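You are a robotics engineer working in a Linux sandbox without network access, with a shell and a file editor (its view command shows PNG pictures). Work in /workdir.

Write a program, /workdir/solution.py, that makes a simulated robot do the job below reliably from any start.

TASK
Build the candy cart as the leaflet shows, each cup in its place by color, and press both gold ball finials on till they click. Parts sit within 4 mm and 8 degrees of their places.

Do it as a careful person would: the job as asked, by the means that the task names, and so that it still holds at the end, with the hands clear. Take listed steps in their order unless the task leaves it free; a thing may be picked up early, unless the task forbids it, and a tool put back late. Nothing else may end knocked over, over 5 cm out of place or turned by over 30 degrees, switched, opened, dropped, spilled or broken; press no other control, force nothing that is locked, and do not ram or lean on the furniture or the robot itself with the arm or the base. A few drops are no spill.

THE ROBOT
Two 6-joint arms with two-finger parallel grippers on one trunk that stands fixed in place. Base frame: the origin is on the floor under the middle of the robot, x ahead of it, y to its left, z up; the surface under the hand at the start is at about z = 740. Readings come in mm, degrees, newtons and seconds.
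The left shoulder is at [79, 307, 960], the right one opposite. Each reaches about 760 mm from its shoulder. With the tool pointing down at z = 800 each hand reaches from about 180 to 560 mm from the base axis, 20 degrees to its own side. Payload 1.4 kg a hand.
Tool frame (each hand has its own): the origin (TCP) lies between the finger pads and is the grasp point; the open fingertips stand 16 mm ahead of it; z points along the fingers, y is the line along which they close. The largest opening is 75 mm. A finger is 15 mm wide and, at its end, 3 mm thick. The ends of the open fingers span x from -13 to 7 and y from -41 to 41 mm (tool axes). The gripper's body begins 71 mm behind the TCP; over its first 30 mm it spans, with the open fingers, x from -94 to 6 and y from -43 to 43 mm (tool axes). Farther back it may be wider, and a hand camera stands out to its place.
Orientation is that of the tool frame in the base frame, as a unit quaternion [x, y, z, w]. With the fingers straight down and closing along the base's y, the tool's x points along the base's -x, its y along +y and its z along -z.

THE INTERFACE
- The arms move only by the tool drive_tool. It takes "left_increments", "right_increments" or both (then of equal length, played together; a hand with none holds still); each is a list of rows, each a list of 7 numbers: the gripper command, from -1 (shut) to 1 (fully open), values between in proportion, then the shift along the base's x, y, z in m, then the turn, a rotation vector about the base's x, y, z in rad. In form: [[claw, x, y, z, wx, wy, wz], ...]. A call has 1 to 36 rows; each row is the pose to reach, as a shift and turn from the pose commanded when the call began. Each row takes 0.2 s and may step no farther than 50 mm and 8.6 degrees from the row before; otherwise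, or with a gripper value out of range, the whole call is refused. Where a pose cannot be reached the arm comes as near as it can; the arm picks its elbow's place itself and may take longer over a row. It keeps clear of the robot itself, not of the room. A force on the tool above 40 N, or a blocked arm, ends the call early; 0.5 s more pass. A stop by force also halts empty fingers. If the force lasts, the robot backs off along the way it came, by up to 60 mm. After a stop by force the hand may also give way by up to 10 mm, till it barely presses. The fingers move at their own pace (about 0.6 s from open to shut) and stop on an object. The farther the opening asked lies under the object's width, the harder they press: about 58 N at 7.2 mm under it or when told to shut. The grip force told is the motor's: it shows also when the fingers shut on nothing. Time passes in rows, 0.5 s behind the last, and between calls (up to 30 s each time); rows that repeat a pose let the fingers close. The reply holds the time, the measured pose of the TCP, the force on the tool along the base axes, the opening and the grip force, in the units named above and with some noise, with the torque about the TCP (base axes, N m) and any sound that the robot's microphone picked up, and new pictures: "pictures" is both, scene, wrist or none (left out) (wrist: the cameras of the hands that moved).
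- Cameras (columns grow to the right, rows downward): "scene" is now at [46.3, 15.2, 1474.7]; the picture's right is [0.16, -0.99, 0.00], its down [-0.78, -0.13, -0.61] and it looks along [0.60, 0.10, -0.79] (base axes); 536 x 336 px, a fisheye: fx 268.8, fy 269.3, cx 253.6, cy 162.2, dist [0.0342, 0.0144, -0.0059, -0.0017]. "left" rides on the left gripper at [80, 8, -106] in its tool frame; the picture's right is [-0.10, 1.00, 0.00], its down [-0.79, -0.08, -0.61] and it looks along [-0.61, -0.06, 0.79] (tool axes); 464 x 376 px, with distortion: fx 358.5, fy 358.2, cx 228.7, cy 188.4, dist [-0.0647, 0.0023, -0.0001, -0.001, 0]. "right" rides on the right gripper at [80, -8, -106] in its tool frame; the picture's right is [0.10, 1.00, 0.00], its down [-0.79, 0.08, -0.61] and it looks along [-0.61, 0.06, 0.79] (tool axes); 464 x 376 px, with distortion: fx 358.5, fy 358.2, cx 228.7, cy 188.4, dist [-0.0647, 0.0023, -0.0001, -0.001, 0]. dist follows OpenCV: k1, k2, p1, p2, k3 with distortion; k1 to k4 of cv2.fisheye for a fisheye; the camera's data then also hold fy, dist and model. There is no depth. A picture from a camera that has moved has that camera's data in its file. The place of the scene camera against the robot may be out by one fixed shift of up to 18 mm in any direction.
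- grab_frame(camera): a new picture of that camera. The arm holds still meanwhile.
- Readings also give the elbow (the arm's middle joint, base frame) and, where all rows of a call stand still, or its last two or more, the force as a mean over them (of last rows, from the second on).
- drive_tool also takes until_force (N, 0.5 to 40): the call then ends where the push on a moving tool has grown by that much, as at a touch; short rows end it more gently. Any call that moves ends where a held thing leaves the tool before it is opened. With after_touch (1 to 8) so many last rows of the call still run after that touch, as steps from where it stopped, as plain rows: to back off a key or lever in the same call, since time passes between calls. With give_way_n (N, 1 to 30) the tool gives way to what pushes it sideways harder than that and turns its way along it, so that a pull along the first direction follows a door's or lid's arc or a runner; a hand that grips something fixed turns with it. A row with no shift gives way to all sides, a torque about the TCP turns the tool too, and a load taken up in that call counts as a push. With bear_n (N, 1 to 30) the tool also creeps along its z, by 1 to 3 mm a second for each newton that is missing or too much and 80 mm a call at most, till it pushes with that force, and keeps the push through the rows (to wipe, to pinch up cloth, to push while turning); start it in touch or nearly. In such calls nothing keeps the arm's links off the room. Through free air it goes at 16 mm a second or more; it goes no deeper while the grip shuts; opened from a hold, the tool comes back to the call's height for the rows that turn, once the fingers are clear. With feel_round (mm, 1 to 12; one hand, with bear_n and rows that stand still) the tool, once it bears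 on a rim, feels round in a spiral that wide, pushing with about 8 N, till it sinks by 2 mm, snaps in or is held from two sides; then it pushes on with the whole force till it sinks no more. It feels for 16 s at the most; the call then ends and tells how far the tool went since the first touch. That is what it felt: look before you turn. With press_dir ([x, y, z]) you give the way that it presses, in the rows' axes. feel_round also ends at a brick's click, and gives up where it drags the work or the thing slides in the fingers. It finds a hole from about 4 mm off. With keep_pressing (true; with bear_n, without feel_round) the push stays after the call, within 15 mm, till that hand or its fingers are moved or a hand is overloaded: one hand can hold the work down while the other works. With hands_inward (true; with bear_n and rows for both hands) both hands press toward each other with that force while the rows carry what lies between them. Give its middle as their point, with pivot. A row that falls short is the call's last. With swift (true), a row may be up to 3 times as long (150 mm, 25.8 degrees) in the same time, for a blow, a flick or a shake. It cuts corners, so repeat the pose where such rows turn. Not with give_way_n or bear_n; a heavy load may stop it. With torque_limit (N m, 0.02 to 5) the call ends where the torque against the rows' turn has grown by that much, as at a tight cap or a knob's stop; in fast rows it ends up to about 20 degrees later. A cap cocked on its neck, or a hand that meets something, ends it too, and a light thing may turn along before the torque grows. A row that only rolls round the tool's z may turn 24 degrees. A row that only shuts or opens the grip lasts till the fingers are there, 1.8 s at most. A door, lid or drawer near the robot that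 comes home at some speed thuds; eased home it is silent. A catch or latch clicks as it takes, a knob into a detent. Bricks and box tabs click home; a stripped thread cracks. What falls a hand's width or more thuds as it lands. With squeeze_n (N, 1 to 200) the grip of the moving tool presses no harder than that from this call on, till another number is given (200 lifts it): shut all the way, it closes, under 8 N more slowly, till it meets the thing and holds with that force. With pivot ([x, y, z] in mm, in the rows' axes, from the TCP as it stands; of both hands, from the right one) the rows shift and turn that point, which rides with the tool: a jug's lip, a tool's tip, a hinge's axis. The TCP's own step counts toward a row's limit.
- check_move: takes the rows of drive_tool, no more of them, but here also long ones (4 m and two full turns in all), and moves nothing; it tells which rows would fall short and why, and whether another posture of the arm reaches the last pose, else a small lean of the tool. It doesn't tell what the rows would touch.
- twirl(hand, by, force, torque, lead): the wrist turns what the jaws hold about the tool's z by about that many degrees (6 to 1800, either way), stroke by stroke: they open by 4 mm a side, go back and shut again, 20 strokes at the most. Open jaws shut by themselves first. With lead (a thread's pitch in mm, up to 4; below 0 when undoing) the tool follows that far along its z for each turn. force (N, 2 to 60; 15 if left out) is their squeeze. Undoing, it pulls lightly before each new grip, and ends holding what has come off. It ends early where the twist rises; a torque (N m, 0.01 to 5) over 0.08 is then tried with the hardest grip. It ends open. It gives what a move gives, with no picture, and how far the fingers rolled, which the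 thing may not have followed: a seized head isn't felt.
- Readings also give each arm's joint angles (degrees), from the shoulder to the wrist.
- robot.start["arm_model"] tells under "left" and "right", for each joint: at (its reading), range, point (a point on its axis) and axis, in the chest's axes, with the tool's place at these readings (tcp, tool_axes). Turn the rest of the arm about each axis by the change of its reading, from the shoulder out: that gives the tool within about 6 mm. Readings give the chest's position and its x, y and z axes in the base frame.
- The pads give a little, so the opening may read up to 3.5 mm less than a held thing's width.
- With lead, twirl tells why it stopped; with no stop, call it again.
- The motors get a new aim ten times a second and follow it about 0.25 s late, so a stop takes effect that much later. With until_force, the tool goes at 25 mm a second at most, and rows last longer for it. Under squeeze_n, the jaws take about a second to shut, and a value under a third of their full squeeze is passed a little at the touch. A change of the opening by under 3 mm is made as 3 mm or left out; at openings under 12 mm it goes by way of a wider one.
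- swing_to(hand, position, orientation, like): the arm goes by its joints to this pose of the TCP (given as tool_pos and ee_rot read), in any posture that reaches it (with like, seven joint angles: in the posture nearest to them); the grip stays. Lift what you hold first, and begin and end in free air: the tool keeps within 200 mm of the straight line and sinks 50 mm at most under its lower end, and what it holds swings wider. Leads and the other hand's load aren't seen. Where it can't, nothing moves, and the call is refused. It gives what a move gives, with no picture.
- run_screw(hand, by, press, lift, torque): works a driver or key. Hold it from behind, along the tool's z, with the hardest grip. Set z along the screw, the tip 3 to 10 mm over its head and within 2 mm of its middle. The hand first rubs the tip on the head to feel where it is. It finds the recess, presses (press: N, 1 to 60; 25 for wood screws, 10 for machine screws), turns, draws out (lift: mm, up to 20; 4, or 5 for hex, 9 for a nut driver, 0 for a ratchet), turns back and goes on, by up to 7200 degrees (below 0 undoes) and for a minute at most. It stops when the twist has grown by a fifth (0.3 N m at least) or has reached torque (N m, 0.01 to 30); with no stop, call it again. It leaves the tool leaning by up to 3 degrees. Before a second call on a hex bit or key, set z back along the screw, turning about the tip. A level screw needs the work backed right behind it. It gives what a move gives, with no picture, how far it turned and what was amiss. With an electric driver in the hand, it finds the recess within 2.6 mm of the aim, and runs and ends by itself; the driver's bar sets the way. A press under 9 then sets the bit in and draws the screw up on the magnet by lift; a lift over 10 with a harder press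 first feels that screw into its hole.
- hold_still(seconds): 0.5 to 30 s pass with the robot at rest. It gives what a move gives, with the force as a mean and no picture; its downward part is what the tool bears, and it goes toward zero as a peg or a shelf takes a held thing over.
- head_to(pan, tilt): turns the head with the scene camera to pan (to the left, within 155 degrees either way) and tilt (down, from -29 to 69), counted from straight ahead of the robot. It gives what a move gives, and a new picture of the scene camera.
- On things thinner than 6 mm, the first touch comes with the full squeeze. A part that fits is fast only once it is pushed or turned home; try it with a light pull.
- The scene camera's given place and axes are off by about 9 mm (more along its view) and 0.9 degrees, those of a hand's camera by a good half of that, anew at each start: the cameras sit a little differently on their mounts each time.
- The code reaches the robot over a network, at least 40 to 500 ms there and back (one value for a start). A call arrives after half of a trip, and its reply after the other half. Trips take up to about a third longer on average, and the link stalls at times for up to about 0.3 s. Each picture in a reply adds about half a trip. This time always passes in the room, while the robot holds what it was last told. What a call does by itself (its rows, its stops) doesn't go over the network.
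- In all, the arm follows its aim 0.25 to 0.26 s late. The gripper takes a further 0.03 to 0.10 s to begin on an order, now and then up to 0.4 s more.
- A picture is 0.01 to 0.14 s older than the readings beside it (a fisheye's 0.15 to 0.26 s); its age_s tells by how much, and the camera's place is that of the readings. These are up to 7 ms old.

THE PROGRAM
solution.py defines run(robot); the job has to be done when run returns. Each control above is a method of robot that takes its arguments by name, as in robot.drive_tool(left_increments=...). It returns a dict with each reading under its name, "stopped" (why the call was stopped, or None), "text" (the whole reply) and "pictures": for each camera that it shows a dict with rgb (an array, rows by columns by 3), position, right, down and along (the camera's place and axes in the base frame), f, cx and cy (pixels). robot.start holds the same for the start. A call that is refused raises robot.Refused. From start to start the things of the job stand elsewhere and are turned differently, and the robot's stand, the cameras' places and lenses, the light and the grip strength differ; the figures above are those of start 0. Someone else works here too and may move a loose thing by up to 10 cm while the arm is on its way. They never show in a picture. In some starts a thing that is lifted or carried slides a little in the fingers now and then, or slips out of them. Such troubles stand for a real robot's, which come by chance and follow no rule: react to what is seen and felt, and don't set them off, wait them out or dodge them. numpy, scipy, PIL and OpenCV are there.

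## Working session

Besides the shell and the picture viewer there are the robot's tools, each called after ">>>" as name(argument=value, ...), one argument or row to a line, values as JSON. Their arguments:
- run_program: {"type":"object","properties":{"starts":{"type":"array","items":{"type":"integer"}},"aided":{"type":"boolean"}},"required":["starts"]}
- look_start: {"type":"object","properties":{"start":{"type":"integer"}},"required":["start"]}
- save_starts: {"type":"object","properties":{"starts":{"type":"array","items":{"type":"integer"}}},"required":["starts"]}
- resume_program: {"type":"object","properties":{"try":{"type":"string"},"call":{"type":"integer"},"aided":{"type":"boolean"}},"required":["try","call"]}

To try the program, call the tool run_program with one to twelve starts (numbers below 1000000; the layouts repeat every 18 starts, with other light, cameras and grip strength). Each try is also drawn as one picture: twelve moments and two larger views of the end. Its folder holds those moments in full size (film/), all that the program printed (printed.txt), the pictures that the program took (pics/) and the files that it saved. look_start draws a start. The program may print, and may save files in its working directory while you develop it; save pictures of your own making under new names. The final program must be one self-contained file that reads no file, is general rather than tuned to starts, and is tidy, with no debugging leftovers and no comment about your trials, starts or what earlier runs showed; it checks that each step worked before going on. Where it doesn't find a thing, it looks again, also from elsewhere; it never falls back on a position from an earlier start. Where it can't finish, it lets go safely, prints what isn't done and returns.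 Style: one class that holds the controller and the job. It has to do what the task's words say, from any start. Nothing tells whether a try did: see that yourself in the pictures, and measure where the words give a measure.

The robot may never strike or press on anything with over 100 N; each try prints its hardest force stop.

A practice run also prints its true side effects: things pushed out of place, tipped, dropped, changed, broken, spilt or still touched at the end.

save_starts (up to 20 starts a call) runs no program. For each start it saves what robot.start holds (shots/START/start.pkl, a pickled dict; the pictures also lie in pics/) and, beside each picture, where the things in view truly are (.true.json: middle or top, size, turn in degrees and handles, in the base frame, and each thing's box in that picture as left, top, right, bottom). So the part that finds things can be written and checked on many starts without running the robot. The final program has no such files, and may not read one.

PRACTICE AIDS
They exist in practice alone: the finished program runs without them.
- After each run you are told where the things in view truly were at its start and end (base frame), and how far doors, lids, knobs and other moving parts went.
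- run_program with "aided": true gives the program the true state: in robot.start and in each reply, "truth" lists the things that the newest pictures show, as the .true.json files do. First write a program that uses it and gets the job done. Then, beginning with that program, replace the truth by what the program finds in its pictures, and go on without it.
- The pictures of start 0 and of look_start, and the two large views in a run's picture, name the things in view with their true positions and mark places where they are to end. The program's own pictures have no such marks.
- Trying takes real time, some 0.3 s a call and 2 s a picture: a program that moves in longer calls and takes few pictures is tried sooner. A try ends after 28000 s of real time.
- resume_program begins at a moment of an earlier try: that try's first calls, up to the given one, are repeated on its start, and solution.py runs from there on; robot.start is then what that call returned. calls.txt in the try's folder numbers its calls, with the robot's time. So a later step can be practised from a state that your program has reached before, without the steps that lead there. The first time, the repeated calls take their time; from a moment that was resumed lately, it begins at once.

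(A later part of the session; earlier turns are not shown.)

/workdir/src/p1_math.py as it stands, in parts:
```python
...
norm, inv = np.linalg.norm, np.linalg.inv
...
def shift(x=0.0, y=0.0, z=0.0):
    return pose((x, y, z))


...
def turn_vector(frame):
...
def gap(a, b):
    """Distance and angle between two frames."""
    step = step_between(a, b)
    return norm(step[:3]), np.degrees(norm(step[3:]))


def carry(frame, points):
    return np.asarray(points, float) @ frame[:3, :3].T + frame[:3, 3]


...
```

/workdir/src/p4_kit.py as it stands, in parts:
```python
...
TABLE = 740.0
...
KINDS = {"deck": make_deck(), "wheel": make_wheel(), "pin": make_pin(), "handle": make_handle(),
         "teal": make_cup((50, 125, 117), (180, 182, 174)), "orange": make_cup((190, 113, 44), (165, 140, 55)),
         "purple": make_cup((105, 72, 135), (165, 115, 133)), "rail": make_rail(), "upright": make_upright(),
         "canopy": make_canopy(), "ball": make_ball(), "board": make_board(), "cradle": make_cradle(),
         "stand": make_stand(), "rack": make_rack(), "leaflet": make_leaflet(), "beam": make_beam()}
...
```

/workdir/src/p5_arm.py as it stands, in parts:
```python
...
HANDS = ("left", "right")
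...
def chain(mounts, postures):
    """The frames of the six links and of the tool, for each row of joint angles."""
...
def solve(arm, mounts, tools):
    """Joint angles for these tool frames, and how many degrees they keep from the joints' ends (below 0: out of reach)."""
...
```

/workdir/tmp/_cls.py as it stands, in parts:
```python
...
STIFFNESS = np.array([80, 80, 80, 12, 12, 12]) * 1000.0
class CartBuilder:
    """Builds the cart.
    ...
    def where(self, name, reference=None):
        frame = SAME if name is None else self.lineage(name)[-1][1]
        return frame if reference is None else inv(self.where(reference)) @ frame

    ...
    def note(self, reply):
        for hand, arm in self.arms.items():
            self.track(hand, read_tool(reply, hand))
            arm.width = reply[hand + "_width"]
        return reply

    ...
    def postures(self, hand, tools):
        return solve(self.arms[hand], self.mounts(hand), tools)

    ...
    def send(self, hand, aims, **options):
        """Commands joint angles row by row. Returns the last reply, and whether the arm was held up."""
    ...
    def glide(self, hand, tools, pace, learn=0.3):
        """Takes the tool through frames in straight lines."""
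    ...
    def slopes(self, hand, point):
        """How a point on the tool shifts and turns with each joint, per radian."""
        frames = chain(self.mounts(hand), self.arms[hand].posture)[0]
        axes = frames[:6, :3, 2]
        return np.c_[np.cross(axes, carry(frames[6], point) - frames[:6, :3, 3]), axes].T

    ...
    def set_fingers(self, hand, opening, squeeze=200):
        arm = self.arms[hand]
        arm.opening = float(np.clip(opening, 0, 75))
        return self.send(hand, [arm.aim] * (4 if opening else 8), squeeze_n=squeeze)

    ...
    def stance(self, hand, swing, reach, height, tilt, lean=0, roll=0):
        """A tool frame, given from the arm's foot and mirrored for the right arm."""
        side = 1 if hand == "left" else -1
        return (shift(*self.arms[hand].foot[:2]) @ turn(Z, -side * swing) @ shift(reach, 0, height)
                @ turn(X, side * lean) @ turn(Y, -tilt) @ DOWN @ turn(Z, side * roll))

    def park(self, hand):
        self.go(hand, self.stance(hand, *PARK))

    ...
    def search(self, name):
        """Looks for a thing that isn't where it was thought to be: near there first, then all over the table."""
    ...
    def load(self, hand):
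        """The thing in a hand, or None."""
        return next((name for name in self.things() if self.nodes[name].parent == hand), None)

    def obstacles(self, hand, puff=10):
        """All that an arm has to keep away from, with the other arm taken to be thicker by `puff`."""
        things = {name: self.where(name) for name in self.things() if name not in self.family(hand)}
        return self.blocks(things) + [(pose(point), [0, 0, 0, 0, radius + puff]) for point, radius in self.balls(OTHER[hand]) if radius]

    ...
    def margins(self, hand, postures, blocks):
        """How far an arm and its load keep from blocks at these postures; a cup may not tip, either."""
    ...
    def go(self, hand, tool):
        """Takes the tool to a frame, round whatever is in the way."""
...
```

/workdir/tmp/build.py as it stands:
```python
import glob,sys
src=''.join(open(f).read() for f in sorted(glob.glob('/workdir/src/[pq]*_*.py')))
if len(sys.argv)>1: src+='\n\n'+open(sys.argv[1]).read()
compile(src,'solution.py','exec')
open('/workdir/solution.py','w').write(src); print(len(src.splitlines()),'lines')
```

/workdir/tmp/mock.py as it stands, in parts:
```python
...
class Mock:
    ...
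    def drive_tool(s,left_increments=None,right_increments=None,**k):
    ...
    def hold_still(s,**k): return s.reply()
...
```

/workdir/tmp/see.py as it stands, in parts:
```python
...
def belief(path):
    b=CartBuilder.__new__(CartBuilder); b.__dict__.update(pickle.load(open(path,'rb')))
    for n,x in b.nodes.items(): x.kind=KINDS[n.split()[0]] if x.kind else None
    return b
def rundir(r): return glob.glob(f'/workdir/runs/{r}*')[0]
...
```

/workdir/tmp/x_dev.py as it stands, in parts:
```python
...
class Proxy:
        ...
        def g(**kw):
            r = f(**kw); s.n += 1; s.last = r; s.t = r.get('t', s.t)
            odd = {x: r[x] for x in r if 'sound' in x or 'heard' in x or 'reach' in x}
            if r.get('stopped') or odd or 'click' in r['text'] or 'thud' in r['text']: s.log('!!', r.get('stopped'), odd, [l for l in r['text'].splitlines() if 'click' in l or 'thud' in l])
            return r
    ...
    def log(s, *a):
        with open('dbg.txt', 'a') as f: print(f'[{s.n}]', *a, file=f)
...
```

```bash
cd /workdir/runs; awk -F'[][]' '$2>=105 && $2<=300' 028_start23/dbg.txt | grep -v " look" | cut -c1-150 | sed 's/  */ /g' | head -40;  awk -F'[][]' '$2>=815 && $2<=1040' 028_start23/dbg.txt | grep -v " look\|press" | cut -c1-150 | sed 's/  */ /g' | head -40
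```

```text
[105] ** put wheel 2 l deck x1 [ 0.3 0.3 -0. 1.1]
[105] == step pin t=192
[105] take pin 1 left w12.7 cost 2.4 tilt 20 at [ 436.6 -108.4 768. ]
[118] held 11.0 [-0.9 0. -2. -0.1 -0.8 -0. ]
[133] seek 0 [-1.5 -0.1 14. 0.6] -> [-0.3 0.5 11.5 0.5]
[146] seek 0 [ 0.2 0.3 12. 0.4] -> [-0.5 0.8 11.7 0.6]
[157] seek 1.5 [-0.2 -0.2 13.4 0.4] -> [-2.4 2. 11.5 0.7]
[170] seek 0 [-0.1 0.2 13.3 0.7] -> [-1.9 0.5 10.6 0.9]
[173] watch ['left', 'right'] [474.9 -80. 849. ] [ 0. 0.8 -0.6]
[183] seek 2.5 [ 0.7 0.6 11.4 0.2] -> [-1.4 0.6 10.5 0.5]
[193] seek 1.5 [-0.1 -0.2 13.1 0.9] -> [-0.4 2.6 11.6 0.8]
[203] seek 0 [ 0. -0.1 12.6 0.2] -> [ 0.1 0.4 10.1 0. ]
[210] seek 3.5 [-0. 0.4 13.2 0.2] -> [-2.5 0.7 11. 0.7]
[221] seek 1.5 [-0.2 0.5 14. 0.5] -> [-3.4 1.4 11.3 0.8]
[232] seek 3.5 [-0.2 -0.7 13.7 0.3] -> [-3.9 0.8 11.2 0.5]
[233] !! TROUBLE the pin 1 won't go in
[233] == step pin t=368
[242] ** put pin 1 l None x10 [ 0.3 -0.9 0. 0. ]
[242] take pin 1 left w12.7 cost 2.4 tilt 20 at [ 436.5 -109.3 768. ]
[253] held 11.2 [-0.3 0. -2.3 -0. -0.9 0. ]
[263] seek 0 [ 0.4 -0.1 13.9 1.5] -> [-0.2 1.5 10.7 0.2]
[271] seek 0 [ 0.4 0.1 14.3 1. ] -> [ 0.1 -0.7 7.8 0.1]
[272] seek 0 [ 0.1 -0.7 7.8 0.1] -> [0.8 1. 0.1 0.3]
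[273] in hand [-0. 0. -2.7 -0.1 -2.1 -0. ]
[277] ** put pin 1 l deck x2 [-0.7 -0.7 1.2 2.5]
[277] == step pin t=442
[277] take pin 2 right w12.7 cost 3.1 tilt 40 at [ 442.9 -412.6 766.6]
[289] held 11.3 [ 1.3 0. -1.3 0.1 -0.6 -0.1]
[298] seek 0 [-0.1 -0. 13.7 0.6] -> [-0.6 -0.3 10.1 0.1]
[819] held 21.4 [ 0.6 -0. -0.1 -0.2 -0.1 0.4]
[819] !! TROUBLE the right arm has no free way
[819] == step ball t=1252
[826] ** put ball 1 r None x0 [ 1.1 -0.8 0. 0. ]
[826] take ball 1 right w23 cost 2.0 tilt 10 at [ 302.7 -321.8 758.8]
[837] held 22.0 [ 0.3 -0. -1.6 0.2 -0. 0.2]
[844] ** put ball 1 r None x0 [ 2.1 -0.1 -0. 0. ]
[844] == step ball t=1293
[844] take ball 1 left w23 cost 3.7 tilt 40 at [ 427.4 -163. 757.1]
[858] held 21.4 [-0.3 0. 1.6 -0.1 0.3 0.4]
[872] seek 0 [ 0.3 -0.6 13. 1. ] -> [-1.5 0.1 9.3 0.3]
[878] !! stopped in row 3 (left hand): the arm was blocked; the commanded pose is now the measured one {} []
[892] seek 0 [ 0.2 -0.4 11.8 1.4] -> [0.8 0.7 4.3 0.3]
[897] !! stopped in row 3 (left hand): the arm was blocked; the commanded pose is now the measured one {} []
[906] seek 1.5 [-0. 0. 11.5 0.2] -> [-1.1 2.7 9.9 0.2]
[919] seek 0 [-0.3 0.8 14.4 1.2] -> [-0.3 0.5 8. 0.1]
[924] !! stopped in row 3 (left hand): the arm was blocked; the commanded pose is now the measured one {} []
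[928] watch ['left', 'right'] [ 504.2 -102.7 979.1] [ 0.4 0.7 -0.6]
[938] seek 2.5 [ 0.9 -0.6 12.4 0.8] -> [-0.3 0.2 7.4 0.1]
[943] !! stopped in row 3 (left hand): the arm was blocked; the commanded pose is now the measured one {} []
[955] seek 1.5 [-0.4 -0.9 14. 0.4] -> [-0.4 0.5 7. 0.2]
[960] !! stopped in row 3 (left hand): the arm was blocked; the commanded pose is now the measured one {} []
[978] seek 0 [-0.1 -0.3 13.5 0.5] -> [-1. -0.1 10.1 0.1]
[989] seek 3.5 [-0.5 -0.6 15. 0.4] -> [-1.9 -0.3 8.4 0.6]
[994] !! stopped in row 3 (left hand): the arm was blocked; the commanded pose is now the measured one {} []
[1012] seek 1.5 [-3.6 0.9 15.8 0.7] -> [-0.8 -0.9 6.6 0.3]
[1017] !! stopped in row 3 (left hand): the arm was blocked; the commanded pose is now the measured one {} []
[1029] seek 3.5 [ 0.7 0.8 13.8 0.7] -> [-1.2 -0.6 3.8 0.3]
[1034] !! stopped in row 3 (left hand): the arm was blocked; the commanded pose is now the measured one {} []
[1036] !! TROUBLE the ball 1 won't go in
[1036] == step ball t=1555
```

```bash
cd /workdir/runs; grep -l "blocked" */dbg.txt; sed -n '600,606p' 028_start24/calls.txt | cut -c1-400; for r in 026_start1 027_start19 027_start21 028_start25 028_start24; do echo $r; grep -B1 -A1 "snap\|click" $r/dbg.txt | grep "press\|snap\|click" | cut -c1-140| sed 's/  */ /g'; done; grep -n "bear_n\|feel_round" /workdir/tmp/*.py | head
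```

```text
027_start19/dbg.txt
027_start21/dbg.txt
028_start23/dbg.txt
028_start24/dbg.txt
600 978.5 s drive_tool
601 979.9 s drive_tool
602 981.1 s drive_tool
603 982.4 s drive_tool
604 983.7 s drive_tool
605 985.5 s drive_tool
606 987.1 s drive_tool
026_start1
027_start19
[504] press 15 [1.1, 1.0, 13.4] [-0.6 -0.2 -9.7] [-0.5 0.2 0.1]
[505] !! None {'heard': 'snap'} []
[505] press 18 [0.7, 0.1, 14.3] [ -1.2 -0.8 -11.4] [-0.4 0.4 0. ]
[547] press 12 [0.3, 0.7, 9.6] [-0.4 0.4 -7.7] [ 0.4 0.2 -0. ]
[548] !! None {'heard': 'snap'} []
[548] press 15 [-1.9, 0.9, 13.6] [-1.4 0.9 -9.4] [ 0.4 0.3 -0. ]
027_start21
[502] press 18 [-0.7, -1.0, 15.5] [ -1.4 -0.9 -12.4] [-0.2 0.3 0.1]
[503] !! None {'heard': 'snap'} []
[503] press 21 [-2.5, -1.6, 17.7] [ -2.6 -1.5 -14.6] [-0.7 0.7 0.1]
[570] press 15 [-2.0, -2.6, 14.6] [-3.9 -0.6 -9.2] [-0.5 0.9 0.4]
[571] !! stopped in row 3 (right hand): the arm was blocked; the commanded pose is now the measured one {'heard': 'snap'} []
[571] press 18 [0.0, -1.6, 3.3] [ 2.4 3.3 -4.1] [ 1. -0.5 0.4]
028_start25
[519] press 9 [-0.4, -1.1, 6.9] [ -0.1 -0.3 -10. ] [-0.4 0.2 -0.1]
[520] !! None {'heard': 'snap'} []
[520] press 12 [-2.3, -0.2, 8.5] [ -0.1 -0.9 -11.9] [-0.1 0.2 -0. ]
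[557] press 21 [-0.6, 0.6, 16.7] [-0.1 1.2 -9.1] [0.3 0.2 0. ]
[558] !! None {'heard': 'snap'} []
[558] press 24 [-1.0, 0.9, 20.1] [ -0.8 1.1 -10.3] [0.2 0.3 0.2]
028_start24
[926] press 12 [-2.2, -1.0, 10.1] [ 0.3 1.4 -9.9] [-0.2 0. -0.1]
[927] !! stopped in row 3 (right hand): the arm was blocked; the commanded pose is now the measured one {'heard': 'snap'} []
[927] press 15 [-0.1, 0.2, 1.8] [ 4.2 3.9 -6.7] [ 0.9 -0.9 -0.2]
```

```bash
cd /workdir/tmp; cat > t.py <<'EOF'
from see import *
import re
for run in ['027_start19','027_start21','028_start25','028_start24','028_start23']:
    d=rundir(run); L=open(d+'/dbg.txt').read().splitlines(); k=0
    for i,l in enumerate(L):
        if ' press ' in l and (i+1==len(L) or ' press ' not in L[i+1] and '!!' not in L[i+1]):
            n=int(l[1:l.index(']')]); F=int(l.split()[2]); blk='blocked' in L[i-1]
            ps=[int(re.findall(r'post(\d+)',f)[0]) for f in glob.glob(d+'/post*.pkl')]; p=max(x for x in ps if x<n)
            b=belief(f'{d}/post{p}.pkl'); h=list(b.ways)[0]; a=b.arms[h]; pt=b.where(b.ways[h].name,h)[:3,3]; s=b.slopes(h,pt)
            dq=-np.degrees(F*s[2]/STIFFNESS); T=chain(a.mounts,[a.posture,a.posture+dq])[:,6]; g=gap(T[0],T[1])
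            k+=1
            if k<4: print(run,n,h,F,'BLK' if blk else '   ','dq',dq,'off',T[1,:3,3]-T[0,:3,3],np.round(g,1),'r',round(norm(T[0,:2,3]-a.foot[:2])),'tilt',round(np.degrees(np.arccos(-T[0,2,2]))),'tq',F*s[2]/1000)
EOF
OMP_NUM_THREADS=1 python3 t.py; grep -h "blocked" -A1 ../runs/027*/dbg.txt | cut -c1-150; grep -h "press" ../runs/026*/dbg.txt | tail -14| cut -c1-150
```

```text
027_start19 511 right 36     dq [ 0.16 10.11  6.44 -0.3   0.21 -0.  ] off [-24.36 -26.19 -93.2 ] [99.8 16.2] r 420 tilt 13 tq [ -0.23 -14.11  -8.99   0.06  -0.04   0.  ]
027_start19 555 left 36 BLK dq [ 0.09 12.35  8.65 14.36 -0.52 -0.11] off [-111.38   45.76 -122.06] [171.5  35.4] r 483 tilt 26 tq [ -0.13 -17.24 -12.07  -3.01   0.11   0.02]
027_start21 507 right 33 BLK dq [ 0.06 12.69  7.76 13.26 -0.58 -0.11] off [ -83.73  -59.53 -150.75] [182.4  33.7] r 561 tilt 32 tq [ -0.08 -17.71 -10.83  -2.78   0.12   0.02]
027_start21 571 right 18 BLK dq [ 0.04  7.54  4.96 11.52  0.88 -0.16] off [ -41.5   -58.96 -121.88] [141.6  24. ] r 607 tilt 45 tq [ -0.06 -10.53  -6.93  -2.41  -0.19   0.03]
028_start25 520 right 12     dq [ 0.05  4.93  3.27  7.42 -0.12 -0.01] off [-39.02 -23.51 -78.32] [90.6 15.6] r 585 tilt 40 tq [-0.07 -6.89 -4.57 -1.55  0.02  0.  ]
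028_start25 558 left 24     dq [0.04 6.33 4.48 1.02 4.87 0.02] off [-18.3   27.55 -60.38] [68.8 12.8] r 392 tilt 2 tq [-0.06 -8.84 -6.25 -0.21 -1.02 -0.  ]
028_start24 605 right 18 BLK dq [ 0.09  7.46  4.96 11.49  0.17  0.06] off [ -56.51  -46.61 -114.8 ] [136.2  23.9] r 590 tilt 42 tq [ -0.12 -10.41  -6.92  -2.41  -0.04  -0.01]
028_start24 645 right 15 BLK dq [ 0.07  6.18  4.21 10.    0.21  0.04] off [-48.25 -39.95 -99.67] [117.7  20.4] r 586 tilt 43 tq [-0.1  -8.63 -5.88 -2.09 -0.04 -0.01]
028_start24 681 right 15 BLK dq [ 0.07  6.16  4.24 10.19  0.45 -0.05] off [ -49.83  -41.64 -100.53] [119.7  20.6] r 585 tilt 45 tq [-0.1  -8.6  -5.92 -2.13 -0.09  0.01]
028_start23 878 left 18 BLK dq [ 0.04  7.34  4.95 11.41 -0.63 -0.03] off [ -66.09   32.21 -114.39] [136.   23.7] r 587 tilt 43 tq [ -0.06 -10.25  -6.91  -2.39   0.13   0.01]
028_start23 897 left 15 BLK dq [ 0.04  6.09  4.17  9.78 -0.48 -0.01] off [-54.8   26.91 -99.  ] [116.3  20.1] r 585 tilt 44 tq [-0.05 -8.51 -5.82 -2.05  0.1   0.  ]
028_start23 924 left 15 BLK dq [ 0.04  6.09  4.26 10.36 -0.66  0.03] off [ -57.2    27.95 -102.66] [120.8  20.7] r 586 tilt 47 tq [-0.05 -8.51 -5.95 -2.17  0.14 -0.01]
[555] !! stopped in row 3 (left hand): the arm was blocked (hand on something outside); the commanded pose is now the measured one {} []
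[555]    press 36 [-1.2, 0.1, 7.1] [ 7.3  0.8 -8.9] [-0.5 -2.1  0.7]
--
[507] !! stopped in row 3 (right hand): the arm was blocked; the commanded pose is now the measured one {} []
[507]    press 33 [-2.8, -0.8, 4.6] [ 2.9  1.6 -9.5] [ 0.8 -1.4  0. ]
--
[571] !! stopped in row 3 (right hand): the arm was blocked; the commanded pose is now the measured one {'heard': 'snap'} []
[571]    press 18 [0.0, -1.6, 3.3] [ 2.4  3.3 -4.1] [ 1.  -0.5  0.4]
```

```bash
cd /workdir/tmp; sed -i "s/if k<4: print.*/if k<3: print(run,n,h,F,'BLK' if blk else '   ','aim',a.posture+dq,'sag',a.sag)/" t.py; echo "print(a.limits.T)" >> t.py; OMP_NUM_THREADS=1 python3 t.py
```

```text
027_start19 511 right 36     aim [48.   41.96 73.52 68.27 87.43  2.28] sag [-0.1  -0.03 -0.52  0.   -0.09 -0.14]
027_start19 555 left 36 BLK aim [23.38 45.26 79.12 64.65 91.11  8.24] sag [ 0.04 -0.15 -0.06 -0.19  0.02 -0.12]
027_start21 507 right 33 BLK aim [36.6  64.1  45.31 72.28 95.22  8.51] sag [ 0.11 -0.29  0.42 -0.44  0.1   0.08]
027_start21 571 right 18 BLK aim [53.09 55.89 53.87 49.04 87.94 -1.29] sag [-0.16 -1.28 -0.01 -0.9  -0.7   0.46]
028_start25 520 right 12     aim [32.09 51.38 54.86 48.99 90.21  3.97] sag [ 0.05 -0.03  0.04 -0.39 -0.07  0.04]
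028_start25 558 left 24     aim [ 31.32  29.94  86.19  75.04  96.25 102.72] sag [-0.07 -0.25  0.6  -0.48 -0.04 -0.07]
028_start24 605 right 18 BLK aim [39.86 53.99 55.85 52.21 87.1  -4.2 ] sag [ 0.1   0.01 -0.25  0.1   0.02  0.02]
028_start24 645 right 15 BLK aim [39.76 49.59 62.55 44.97 86.71 -3.85] sag [-0.03 -0.49 -0.41 -1.82 -0.15  0.09]
028_start23 878 left 18 BLK aim [27.72 51.7  60.51 48.71 91.18  6.31] sag [ 0.04  0.14 -0.53  0.26 -0.04  0.05]
028_start23 897 left 15 BLK aim [27.78 48.64 63.67 43.89 90.87  5.89] sag [ 0.06 -0.02 -0.4  -1.13 -0.03  0.12]
[[-148.  -88.    2.  -88.    2. -118.]
 [ 173.  118.  175.   88.  178.  118.]]
```

```bash
cd /workdir/tmp; cat > x_press.py <<'EOF'
import pickle
np.set_printoptions(precision=1, suppress=True, linewidth=200)
def run(robot):
    b = CartBuilder(robot); K = 10
    for h in HANDS: b.park(h)
    nodes, b.cov, b.table = pickle.load(open(f'/workdir/tmp/w{K}.pkl', 'rb')); b.nodes = nodes
    for n, x in b.nodes.items(): x.kind = KINDS[n.split()[0]] if x.kind else None
    hand = 'right'; arm = b.arms[hand]
    b.note(robot.hold_still(seconds=0.5)); b.set_fingers(hand, 0)
    out = open('out.txt', 'w')
    for swing in range(0, 60, 4):
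        T = b.stance(hand, swing, 590, 790, 43)
        p, room = b.postures(hand, [T, shift(z=-30) @ T])
        if room.min() > 3 and b.margins(hand, p, b.obstacles(hand)[1:]).min() > 25: break
    point = np.array([0, 0, 15.0])
    def touch():
        b.go(hand, T); b.glide(hand, shift(z=TABLE - 2 - carry(T, point)[2]) @ T, 4, 0)
    def ramp(forces, rows):
        touch(); start, rest, log = b.where(hand), arm.posture + arm.sag, []
        for force in forces:
            slopes = b.slopes(hand, point)
            reply = b.send(hand, np.linspace(arm.aim, rest - np.degrees(force * slopes[2] / STIFFNESS), rows + 1)[1:])
            now = b.where(hand); log.append(f"{force:g}:{reply[hand + '_ft_force'][2]}")
            if reply['halted']: log.append(reply['stopped'][:70]); break
            miss = np.r_[(carry(start, point) - carry(now, point)) * [1, 1, 0], turn_vector(start @ inv(now))]
            rest = rest + 0.6 * np.degrees(np.linalg.solve(slopes, miss))
        print(rows, ' '.join(log), carry(now, point) - carry(start, point), file=out, flush=True)
        b.send(hand, np.linspace(arm.aim, arm.posture + arm.sag, 8)[1:])
    ramp(range(3, 31, 3), 3)
    ramp(np.arange(3, 31, 1.5), 3)
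    ramp(range(3, 31, 3), 8)
    ramp(range(3, 31, 3), 1)
    ramp((6, 26), 30)
    for k in range(1):
        touch(); start = b.where(hand)
        for f in (8, 16, 24):
            reply = b.note(robot.drive_tool(right_increments=[[-1, 0, 0, 0, 0, 0, 0]] * 15, bear_n=f, press_dir=[0, 0, -1], keep_pressing=True, pictures='none'))
            print('bear', f, reply[hand + '_ft_force'], carry(b.where(hand), point) - carry(start, point), reply['stopped'], [l for l in reply['text'].splitlines() if not l.startswith(('left', 'right', 'chest', 'head', 't:'))], file=out, flush=True)
EOF
python3 build.py x_press.py
```

```text
1930 lines
```

>>> run_program(
  starts=[10],
)

```text
start 10: the program ran to its end; ended at 123 s after 61 calls; force stops 0; side effects: none; picture: runs/029_start10/film.png
truly, at the start (base frame, mm): plywood cart deck middle [518.0, 128.0, 784.0], turned -178.0 degrees; pink cart wheel middle [345.0, 407.0, 791.0], turned -90.0 degrees; gold axle pin middle [316.0, 0.0, 754.0], turned 72.0 degrees; white scalloped rail middle [405.0, 355.0, 765.0], turned -90.0 degrees; white cart upright middle [530.0, 400.0, 817.0], turned -90.0 degrees; pink cart wheel middle [345.0, 303.0, 791.0], turned -90.0 degrees; gold axle pin middle [522.0, 9.0, 754.0], turned -126.0 degrees; white scalloped rail middle [465.0, 355.0, 765.0], turned -90.0 degrees; white cart upright middle [530.0, 310.0, 817.0], turned -90.0 degrees; teal candy cup middle [410.0, -222.0, 757.0], turned -99.0 degrees; orange candy cup middle [540.0, -411.0, 757.0], turned -89.0 degrees; purple candy cup middle [413.0, -112.0, 757.0], turned -115.0 degrees; striped canopy middle [621.0, -252.0, 759.0], turned 11.0 degrees; candy chalkboard middle [335.0, -187.0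, 784.0], turned -90.0 degrees; cart handle middle [325.0, 120.0, 761.0], turned 0.0 degrees; gold ball finial middle [426.0, -327.0, 751.0], turned -119.0 degrees
truly, at the end (base frame, mm): plywood cart deck middle [518.0, 128.0, 784.0], turned -178.0 degrees; pink cart wheel middle [345.0, 407.0, 791.0], turned -90.0 degrees; gold axle pin middle [316.0, 0.0, 754.0], turned 72.0 degrees; white scalloped rail middle [405.0, 355.0, 765.0], turned -90.0 degrees; white cart upright middle [530.0, 400.0, 817.0], turned -90.0 degrees; pink cart wheel middle [345.0, 303.0, 791.0], turned -90.0 degrees; gold axle pin middle [522.0, 9.0, 754.0], turned -126.0 degrees; white scalloped rail middle [465.0, 355.0, 765.0], turned -90.0 degrees; white cart upright middle [530.0, 310.0, 817.0], turned -90.0 degrees; teal candy cup middle [410.0, -222.0, 757.0], turned -99.0 degrees; purple candy cup middle [413.0, -112.0, 757.0], turned -115.0 degrees; striped canopy middle [621.0, -252.0, 759.0], turned 11.0 degrees; candy chalkboard middle [335.0, -187.0, 784.0], turned -90.0 degrees; cart handle middle [325.0, 120.0, 761.0], turned 0.0 degrees; gold ball finial middle [426.0, -327.0, 751.0], turned -119.0 degrees; leaflet middle [766.0, 77.0, 873.0], turned -91.0 degrees
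```

```bash
cd /workdir/runs; cut -c1-600 029*/out.txt
```

```text
3 3:4.7 6:5.6 9:9.5 12:10.7 15:0.7 stopped in row 3 (right hand): the arm was blocked (hand on something  [2.4 1.6 2.5]
3 3:1.7 4.5:4.4 6:5.0 7.5:7.0 9:10.5 10.5:12.4 12:13.8 13.5:16.9 15:20.9 16.5:20.7 18:23.7 19.5:26.4 21:27.8 22.5:29.9 24:7.4 stopped in row 3 (right hand): the arm was blocked (hand on something  [-0.4  0.7 -0.2]
8 3:3.0 6:7.6 9:13.3 12:17.0 15:20.1 18:22.4 21:27.4 24:7.5 stopped in row 8 (right hand): the arm was blocked (hand on something  [-0.6 -0.5  0.3]
1 3:4.8 6:6.2 9:10.3 12:13.6 15:18.1 18:22.6 21:6.5 stopped in row 1 (right hand): the arm was blocked (hand on something  [-0.6  0.2  0.8]
30 6:5.7 26:8.2 stopped in row 30 (right hand): the arm was blocked (hand on something [-0.1 -1.6 -0.5]
bear 8 [-7.8, -2.0, 9.1] [ 0.   0.1 -0.2] None ['stops so far: 5']
bear 16 [-13.3, -3.9, 16.0] [ 0.2 -0.1 -1.5] None ['stops so far: 5']
bear 24 [-20.6, -7.1, 24.2] [ 0.2  0.2 -2.8] None ['stops so far: 5']
```

```bash
cd /workdir/tmp; python3 - <<'EOF'
s=open('x_press.py').read()
i=s.index("    def ramp")
s=s[:i]+'''    def ramp(forces, rows, peaks=()):
        touch(); start, rest, log = b.where(hand), arm.posture + arm.sag, []
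        for force in forces:
            slopes = b.slopes(hand, point); aim = rest - np.degrees(force * slopes[2] / STIFFNESS); before = arm.posture; a0 = arm.aim
            reply = b.send(hand, np.linspace(arm.aim, aim, rows + 1)[1:]); p = before if reply['halted'] else arm.posture
            now = b.where(hand); g = gap(*chain(arm.mounts, [aim, p])[:, 6]); g0 = gap(*chain(arm.mounts, [aim, a0])[:, 6])
            if force >= 12: log.append(f"{force:g}:{reply[hand + '_ft_force'][2]}/{g[0]:.0f}mm/{g[1]:.0f}d/st{g0[0]:.0f}/{(aim - p)[[1,3]]}")
            if reply['halted']: log.append('BLK'); break
            miss = np.r_[(carry(start, point) - carry(now, point)) * [1, 1, 0], turn_vector(start @ inv(now))]
            rest = rest + 0.6 * np.degrees(np.linalg.solve(slopes, miss))
        for peak in peaks:
            base = arm.aim; top = rest - np.degrees(peak * slopes[2] / STIFFNESS)
            reply = b.send(hand, [*np.linspace(base, top, 16)[1:], top, top, *np.linspace(top, base, 9)[1:]])
            log.append(f"peak{peak} {reply['stopped']} {reply[hand + '_ft_force']} t{reply['t']}")
            if reply['halted']: break
        print(rows, ' '.join(log), file=out, flush=True)
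        b.send(hand, np.linspace(arm.aim, arm.posture + arm.sag, 8)[1:])
    ramp(range(3, 31, 3), 3)
    ramp(range(3, 31, 3), 3)
    ramp(np.arange(3, 31, 1.5), 3)
    ramp(range(3, 31, 3), 8)
    ramp(range(3, 10, 3), 3, (16, 20, 24, 28, 32))
    ramp(range(3, 10, 3), 3, (20, 28))
'''
open('x_press.py','w').write(s)
EOF
python3 build.py x_press.py
```

```text
1932 lines
```

>>> run_program(
  starts=[10],
)

```text
start 10: the program ran to its end; ended at 143 s after 71 calls; force stops 0; side effects: none; picture: runs/030_start10/film.png
truly, at the start (base frame, mm): plywood cart deck middle [518.0, 128.0, 784.0], turned -178.0 degrees; pink cart wheel middle [345.0, 407.0, 791.0], turned -90.0 degrees; gold axle pin middle [316.0, 0.0, 754.0], turned 72.0 degrees; white scalloped rail middle [405.0, 355.0, 765.0], turned -90.0 degrees; white cart upright middle [530.0, 400.0, 817.0], turned -90.0 degrees; pink cart wheel middle [345.0, 303.0, 791.0], turned -90.0 degrees; gold axle pin middle [522.0, 9.0, 754.0], turned -126.0 degrees; white scalloped rail middle [465.0, 355.0, 765.0], turned -90.0 degrees; white cart upright middle [530.0, 310.0, 817.0], turned -90.0 degrees; teal candy cup middle [410.0, -222.0, 757.0], turned -99.0 degrees; orange candy cup middle [540.0, -411.0, 757.0], turned -89.0 degrees; purple candy cup middle [413.0, -112.0, 757.0], turned -115.0 degrees; striped canopy middle [621.0, -252.0, 759.0], turned 11.0 degrees; candy chalkboard middle [335.0, -187.0, 784.0], turned -90.0 degrees; cart handle middle [325.0, 120.0, 761.0], turned 0.0 degrees; gold ball finial middle [426.0, -327.0, 751.0], turned -119.0 degrees
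truly, at the end (base frame, mm): plywood cart deck middle [518.0, 128.0, 784.0], turned -178.0 degrees; pink cart wheel middle [345.0, 407.0, 791.0], turned -90.0 degrees; gold axle pin middle [316.0, 0.0, 754.0], turned 72.0 degrees; white scalloped rail middle [405.0, 355.0, 765.0], turned -90.0 degrees; white cart upright middle [530.0, 400.0, 817.0], turned -90.0 degrees; pink cart wheel middle [345.0, 303.0, 791.0], turned -90.0 degrees; gold axle pin middle [522.0, 9.0, 754.0], turned -126.0 degrees; white scalloped rail middle [465.0, 355.0, 765.0], turned -90.0 degrees; white cart upright middle [530.0, 310.0, 817.0], turned -90.0 degrees; teal candy cup middle [410.0, -222.0, 757.0], turned -99.0 degrees; purple candy cup middle [413.0, -112.0, 757.0], turned -115.0 degrees; striped canopy middle [621.0, -252.0, 759.0], turned 11.0 degrees; candy chalkboard middle [335.0, -187.0, 784.0], turned -90.0 degrees; cart handle middle [325.0, 120.0, 761.0], turned 0.0 degrees; leaflet middle [766.0, 77.0, 873.0], turned -91.0 degrees; white balloon collar middle [380.0, 745.0, 749.0], turned -90.0 degrees
```

```bash
cd /workdir/runs; cut -c1-900 030*/out.txt
```

```text
3 12:12.6/98mm/15d/st25/[4.9 7.3] 15:15.6/120mm/18d/st24/[6.1 8.6] 18:20.8/141mm/21d/st23/[ 7.5 10.2] 21:6.5/164mm/25d/st23/[ 9.  11.6] BLK
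3 12:14.2/91mm/13d/st24/[4.3 5.9] 15:18.1/113mm/17d/st24/[5.5 7.4] 18:20.9/134mm/20d/st23/[6.7 8.2] 21:6.4/156mm/22d/st22/[8.  8.9] BLK
3 12:15.4/88mm/13d/st12/[4.3 5.8] 13.5:15.8/100mm/15d/st12/[4.9 6.3] 15:17.7/110mm/16d/st12/[5.4 6.4] 16.5:20.8/121mm/17d/st11/[6.1 6.8] 18:24.9/132mm/19d/st12/[6.7 7. ] 19.5:26.6/142mm/20d/st11/[7.4 7.4] 21:27.1/149mm/21d/st11/[7.9 7.6] 22.5:28.4/154mm/21d/st10/[8.3 7.4] 24:8.0/163mm/22d/st9/[9.3 6.8] BLK
8 12:15.7/83mm/12d/st24/[3.6 4.8] 15:18.8/105mm/15d/st24/[4.6 6.1] 18:22.9/126mm/18d/st23/[5.8 7. ] 21:27.1/144mm/21d/st22/[6.7 7.8] 24:7.8/164mm/23d/st20/[8.1 8.1] BLK
3 peak16 None [-2.8, -2.0, 11.6] t107.2 peak20 None [-5.1, -1.1, 13.0] t112.8 peak24 None [-4.3, -1.2, 14.4] t118.4 peak28 stopped in row 15 (right hand): the arm was blocked (hand on something outside); the commanded pose is now the measured one [-3.9, -0.4, 7.1] t122.0
3 peak20 None [-5.3, -1.6, 12.6] t137.1 peak28 stopped in row 15 (right hand): the arm was blocked (hand on something outside); the commanded pose is now the measured one [-4.7, -1.8, 7.5] t140.6
```

```bash
cd /workdir/tmp; cat > seeks.py <<'EOF'
import sys,glob,re,numpy as np,collections
D={'wheel':33,'pin':11,'handle':15,'teal':6,'orange':6,'purple':6,'rail':11,'upright':11,'canopy':16.4,'ball':11,'board':10}
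R=collections.defaultdict(list)
for run in sys.argv[1:]:
  for d in sorted(glob.glob(f'/workdir/runs/{run}*')):
    part=None
    for l in open(d+'/dbg.txt'):
        m=re.search(r' take (\w+) ?\d? (\w+) w',l)
        if m: part=m[1]; cur=[]; R['cup' if D.get(part)==6 else part].append((d[-2:]+m[2][0],cur))
        m=re.search(r'seek ([\d.]+) \[(.*)\] -> \[(.*)\]',l)
        if m:
            a,b=[np.array(x.split(),float) for x in (m[2],m[3])]
            if part=='wheel': a,b=[np.array([v[0],v[2],abs(v[1]),v[3]]) for v in (a,b)]
            cur.append((float(m[1]),a,b,D[part]))
for part,T in R.items():
    first=[(s,a,b,dp) for _,c in T for s,a,b,dp in c if a[2]>dp-0.5]
    if not first: continue
    for sw in (0,1):
        F=[x for x in first if (x[0]>0)==sw]
        if F: print(part,'swing' if sw else 'plain',len(F),'ok',sum(b[2]<dp-1.2 for s,a,b,dp in F),'lineup rms',np.sqrt(np.mean([a[:3]**2*[1,1,0]+[0,0,(a[2]-dp-2.2)**2] for s,a,b,dp in F],0)).round(1),'end rms',np.sqrt(np.mean([b[:2]**2 for s,a,b,dp in F],0)).round(1))
    if part in('pin','ball','rail','upright'):
        print('   ok  ',' '.join(f'{b[0]:.1f},{b[1]:.1f},{b[2]-dp:.0f}' for s,a,b,dp in first if s==0 and b[2]<dp-1.2))
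        print('   fail',' '.join(f'{b[0]:.1f},{b[1]:.1f},{b[2]-dp:.1f}' for s,a,b,dp in first if s==0 and b[2]>=dp-1.2))
EOF
python3 seeks.py 026 027 028
```

```text
canopy plain 7 ok 5 lineup rms [1.  0.6 0.9] end rms [0.7 1. ]
wheel plain 17 ok 13 lineup rms [0.6 0.7 0.8] end rms [1.1 0.7]
wheel swing 6 ok 0 lineup rms [0.5 0.6 1.1] end rms [2.1 1.5]
pin plain 21 ok 11 lineup rms [0.9 0.7 1.5] end rms [0.9 1. ]
pin swing 13 ok 1 lineup rms [0.2 0.4 0.6] end rms [1.9 1.1]
   ok   -1.2,-0.2,-6 -0.2,0.6,-4 0.2,0.3,-3 0.1,2.6,-4 0.1,-0.7,-3 -0.3,0.2,-1 -0.9,-0.0,-2 0.5,-0.7,-4 -0.6,0.3,-6 -0.2,1.5,-4 -0.3,-1.5,-3
   fail -0.3,0.5,0.5 -0.5,0.8,0.7 -1.9,0.5,-0.4 0.1,0.4,-0.9 -0.2,1.5,-0.3 -0.6,-0.3,-0.9 -2.3,-0.0,-1.1 0.5,-2.0,0.9 1.4,-1.5,0.1 -0.8,-0.5,-0.4
handle plain 5 ok 5 lineup rms [0.3 0.4 1. ] end rms [0.6 0.6]
cup plain 23 ok 13 lineup rms [0.5 0.5 1.2] end rms [1.  0.8]
cup swing 5 ok 1 lineup rms [0.4 0.3 0.9] end rms [1.2 2.2]
rail plain 14 ok 6 lineup rms [0.8 0.4 0.9] end rms [1.3 0.7]
rail swing 3 ok 3 lineup rms [0.8 0.6 1.1] end rms [0.6 0.9]
   ok   -0.1,-0.2,-2 -0.5,0.0,-3 -0.8,-0.3,-4 -1.2,-0.2,-4 -0.6,-0.2,-2 0.3,-0.2,-3
   fail 1.7,-1.6,0.5 0.4,-0.9,0.6 0.3,-0.7,0.3 -0.2,-0.1,-0.5 1.1,-0.8,0.2 -1.2,1.7,0.8 -3.9,-0.4,1.0 -0.1,0.2,-1.1
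upright plain 17 ok 6 lineup rms [0.7 0.7 0.7] end rms [0.9 1.3]
upright swing 5 ok 4 lineup rms [0.4 0.7 0.8] end rms [0.6 1.4]
   ok   0.3,-1.1,-4 -0.3,0.7,-4 -0.5,0.1,-4 -0.4,0.0,-4 -0.3,-0.7,-6 0.6,-0.3,-4
   fail 1.1,0.7,0.2 -0.2,0.4,-0.2 1.2,-1.6,0.6 1.0,0.7,-0.3 1.3,0.1,0.5 0.4,-3.3,1.0 0.3,-3.2,-0.3 -2.0,-0.3,-0.3 -1.1,-0.3,-0.5 -1.3,-0.5,-0.8 -0.0,0.9,-0.4
ball plain 32 ok 21 lineup rms [1.  0.7 1. ] end rms [1.6 1.3]
ball swing 38 ok 29 lineup rms [1.4 0.8 1.3] end rms [2.6 1.2]
   ok   0.8,0.5,-2 -0.1,-0.8,-4 0.3,-0.5,-4 -1.5,0.1,-2 0.8,0.7,-7 -0.3,0.5,-3 -0.6,0.2,-3 -0.5,-2.2,-2 -1.9,0.7,-5 -1.1,0.4,-2 -1.1,-0.9,-2 -1.7,1.4,-2 -1.0,0.6,-2 0.2,0.1,-7 0.7,-1.1,-2 0.6,-1.4,-8 0.5,-0.2,-5 0.3,-2.1,-3 0.5,-1.7,-2 -0.9,-1.1,-3 -0.7,0.3,-4
   fail 2.8,0.1,-0.3 -1.0,-0.1,-0.9 -1.5,-0.3,-1.1 -2.1,1.7,-1.0 -2.6,-1.2,-0.4 -2.7,-1.1,-0.2 -3.1,-2.6,-1.1 -3.3,-1.4,-0.3 -1.6,-1.3,-1.0 0.4,-3.3,-1.0 -3.8,2.9,-1.2
board plain 4 ok 4 lineup rms [0.4 0.4 0.5] end rms [0.9 0.7]
```

```bash
cd /workdir/tmp; export OMP_NUM_THREADS=1; awk -F'[][]' '$2>=70 && $2<=102' ../runs/028_start29/dbg.txt | cut -c1-150 | sed 's/  */ /g'; sed -n '84,90p' ../runs/028_start29/calls.txt;  ls ../runs/028_start29/ | grep pic | sed 's/pic//;s/.pkl//' | sort -n | awk '$1>70 && $1<105' | tr '\n' ' '
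```

```text
[71] look r deck:0.74/824/0/0.4 wheel 1:0.54/165/0/0.4
[71] seek 0 [ 0.2 -36.5 0.5 0.4] -> [ 1. -30.2 0.3 0.3]
[73] look r deck:0.74/746/0/0.2 wheel 1:0.43/164/1/0.2 canopy:0.34/27/1/0.9
[73] seek 0 [ 1. -30.2 0.3 0.3] -> [ 0.8 -0. -0.2 0.4]
[74] look r deck:0.74/750/0/0.1 wheel 1:0.43/165/1/0.3 canopy:0.31/25/1/1.0
[74] in hand [ 2.3 -0. 2.1 0. -0.2 0.1]
[78] look r deck:0.72/742/4/1.1 wheel 1:0.59/154/2/1.2
[78] ** put wheel 1 r deck x1 [-0.3 -0.4 1. 0.1]
[78] == step wheel t=155
[78] take wheel 2 left w6 cost 1.8 tilt 18 at [346.2 409.8 835.1]
[82] look l wheel 2:0.44/151/4/2.8
[84] look l wheel 2:0.57/157/5/1.8
[88] look l wheel 2:0.42/161/3/0.9
[88] held 5.4 [ 1. 0. 0.9 0.3 -0.2 -0. ]
[89] !! stopped in row 6 (left hand): the held thing left the tool; the commanded pose is now the measured one {} []
[89] !! TROUBLE the left arm was held up
[89] == step wheel t=176
[100] !! find wheel 2 4 False [ 0. 0. 5000.] -> [ 0. 0. 5000.] [0. 0. 1.]
84 167.5 s grab_frame
85 169.7 s drive_tool
86 172.1 s drive_tool
87 174.1 s drive_tool
88 174.2 s grab_frame
89 176.4 s drive_tool
90 179.2 s drive_tool
71 73 74 78 82 84 88 92 94 96 98 103 
```

```bash
cd /workdir/tmp; export OMP_NUM_THREADS=1; python3 see.py 028_start29 84:wheel_2 88:wheel_2 92:none 94:none 96:none 98:none
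```

```text
(no output)
```

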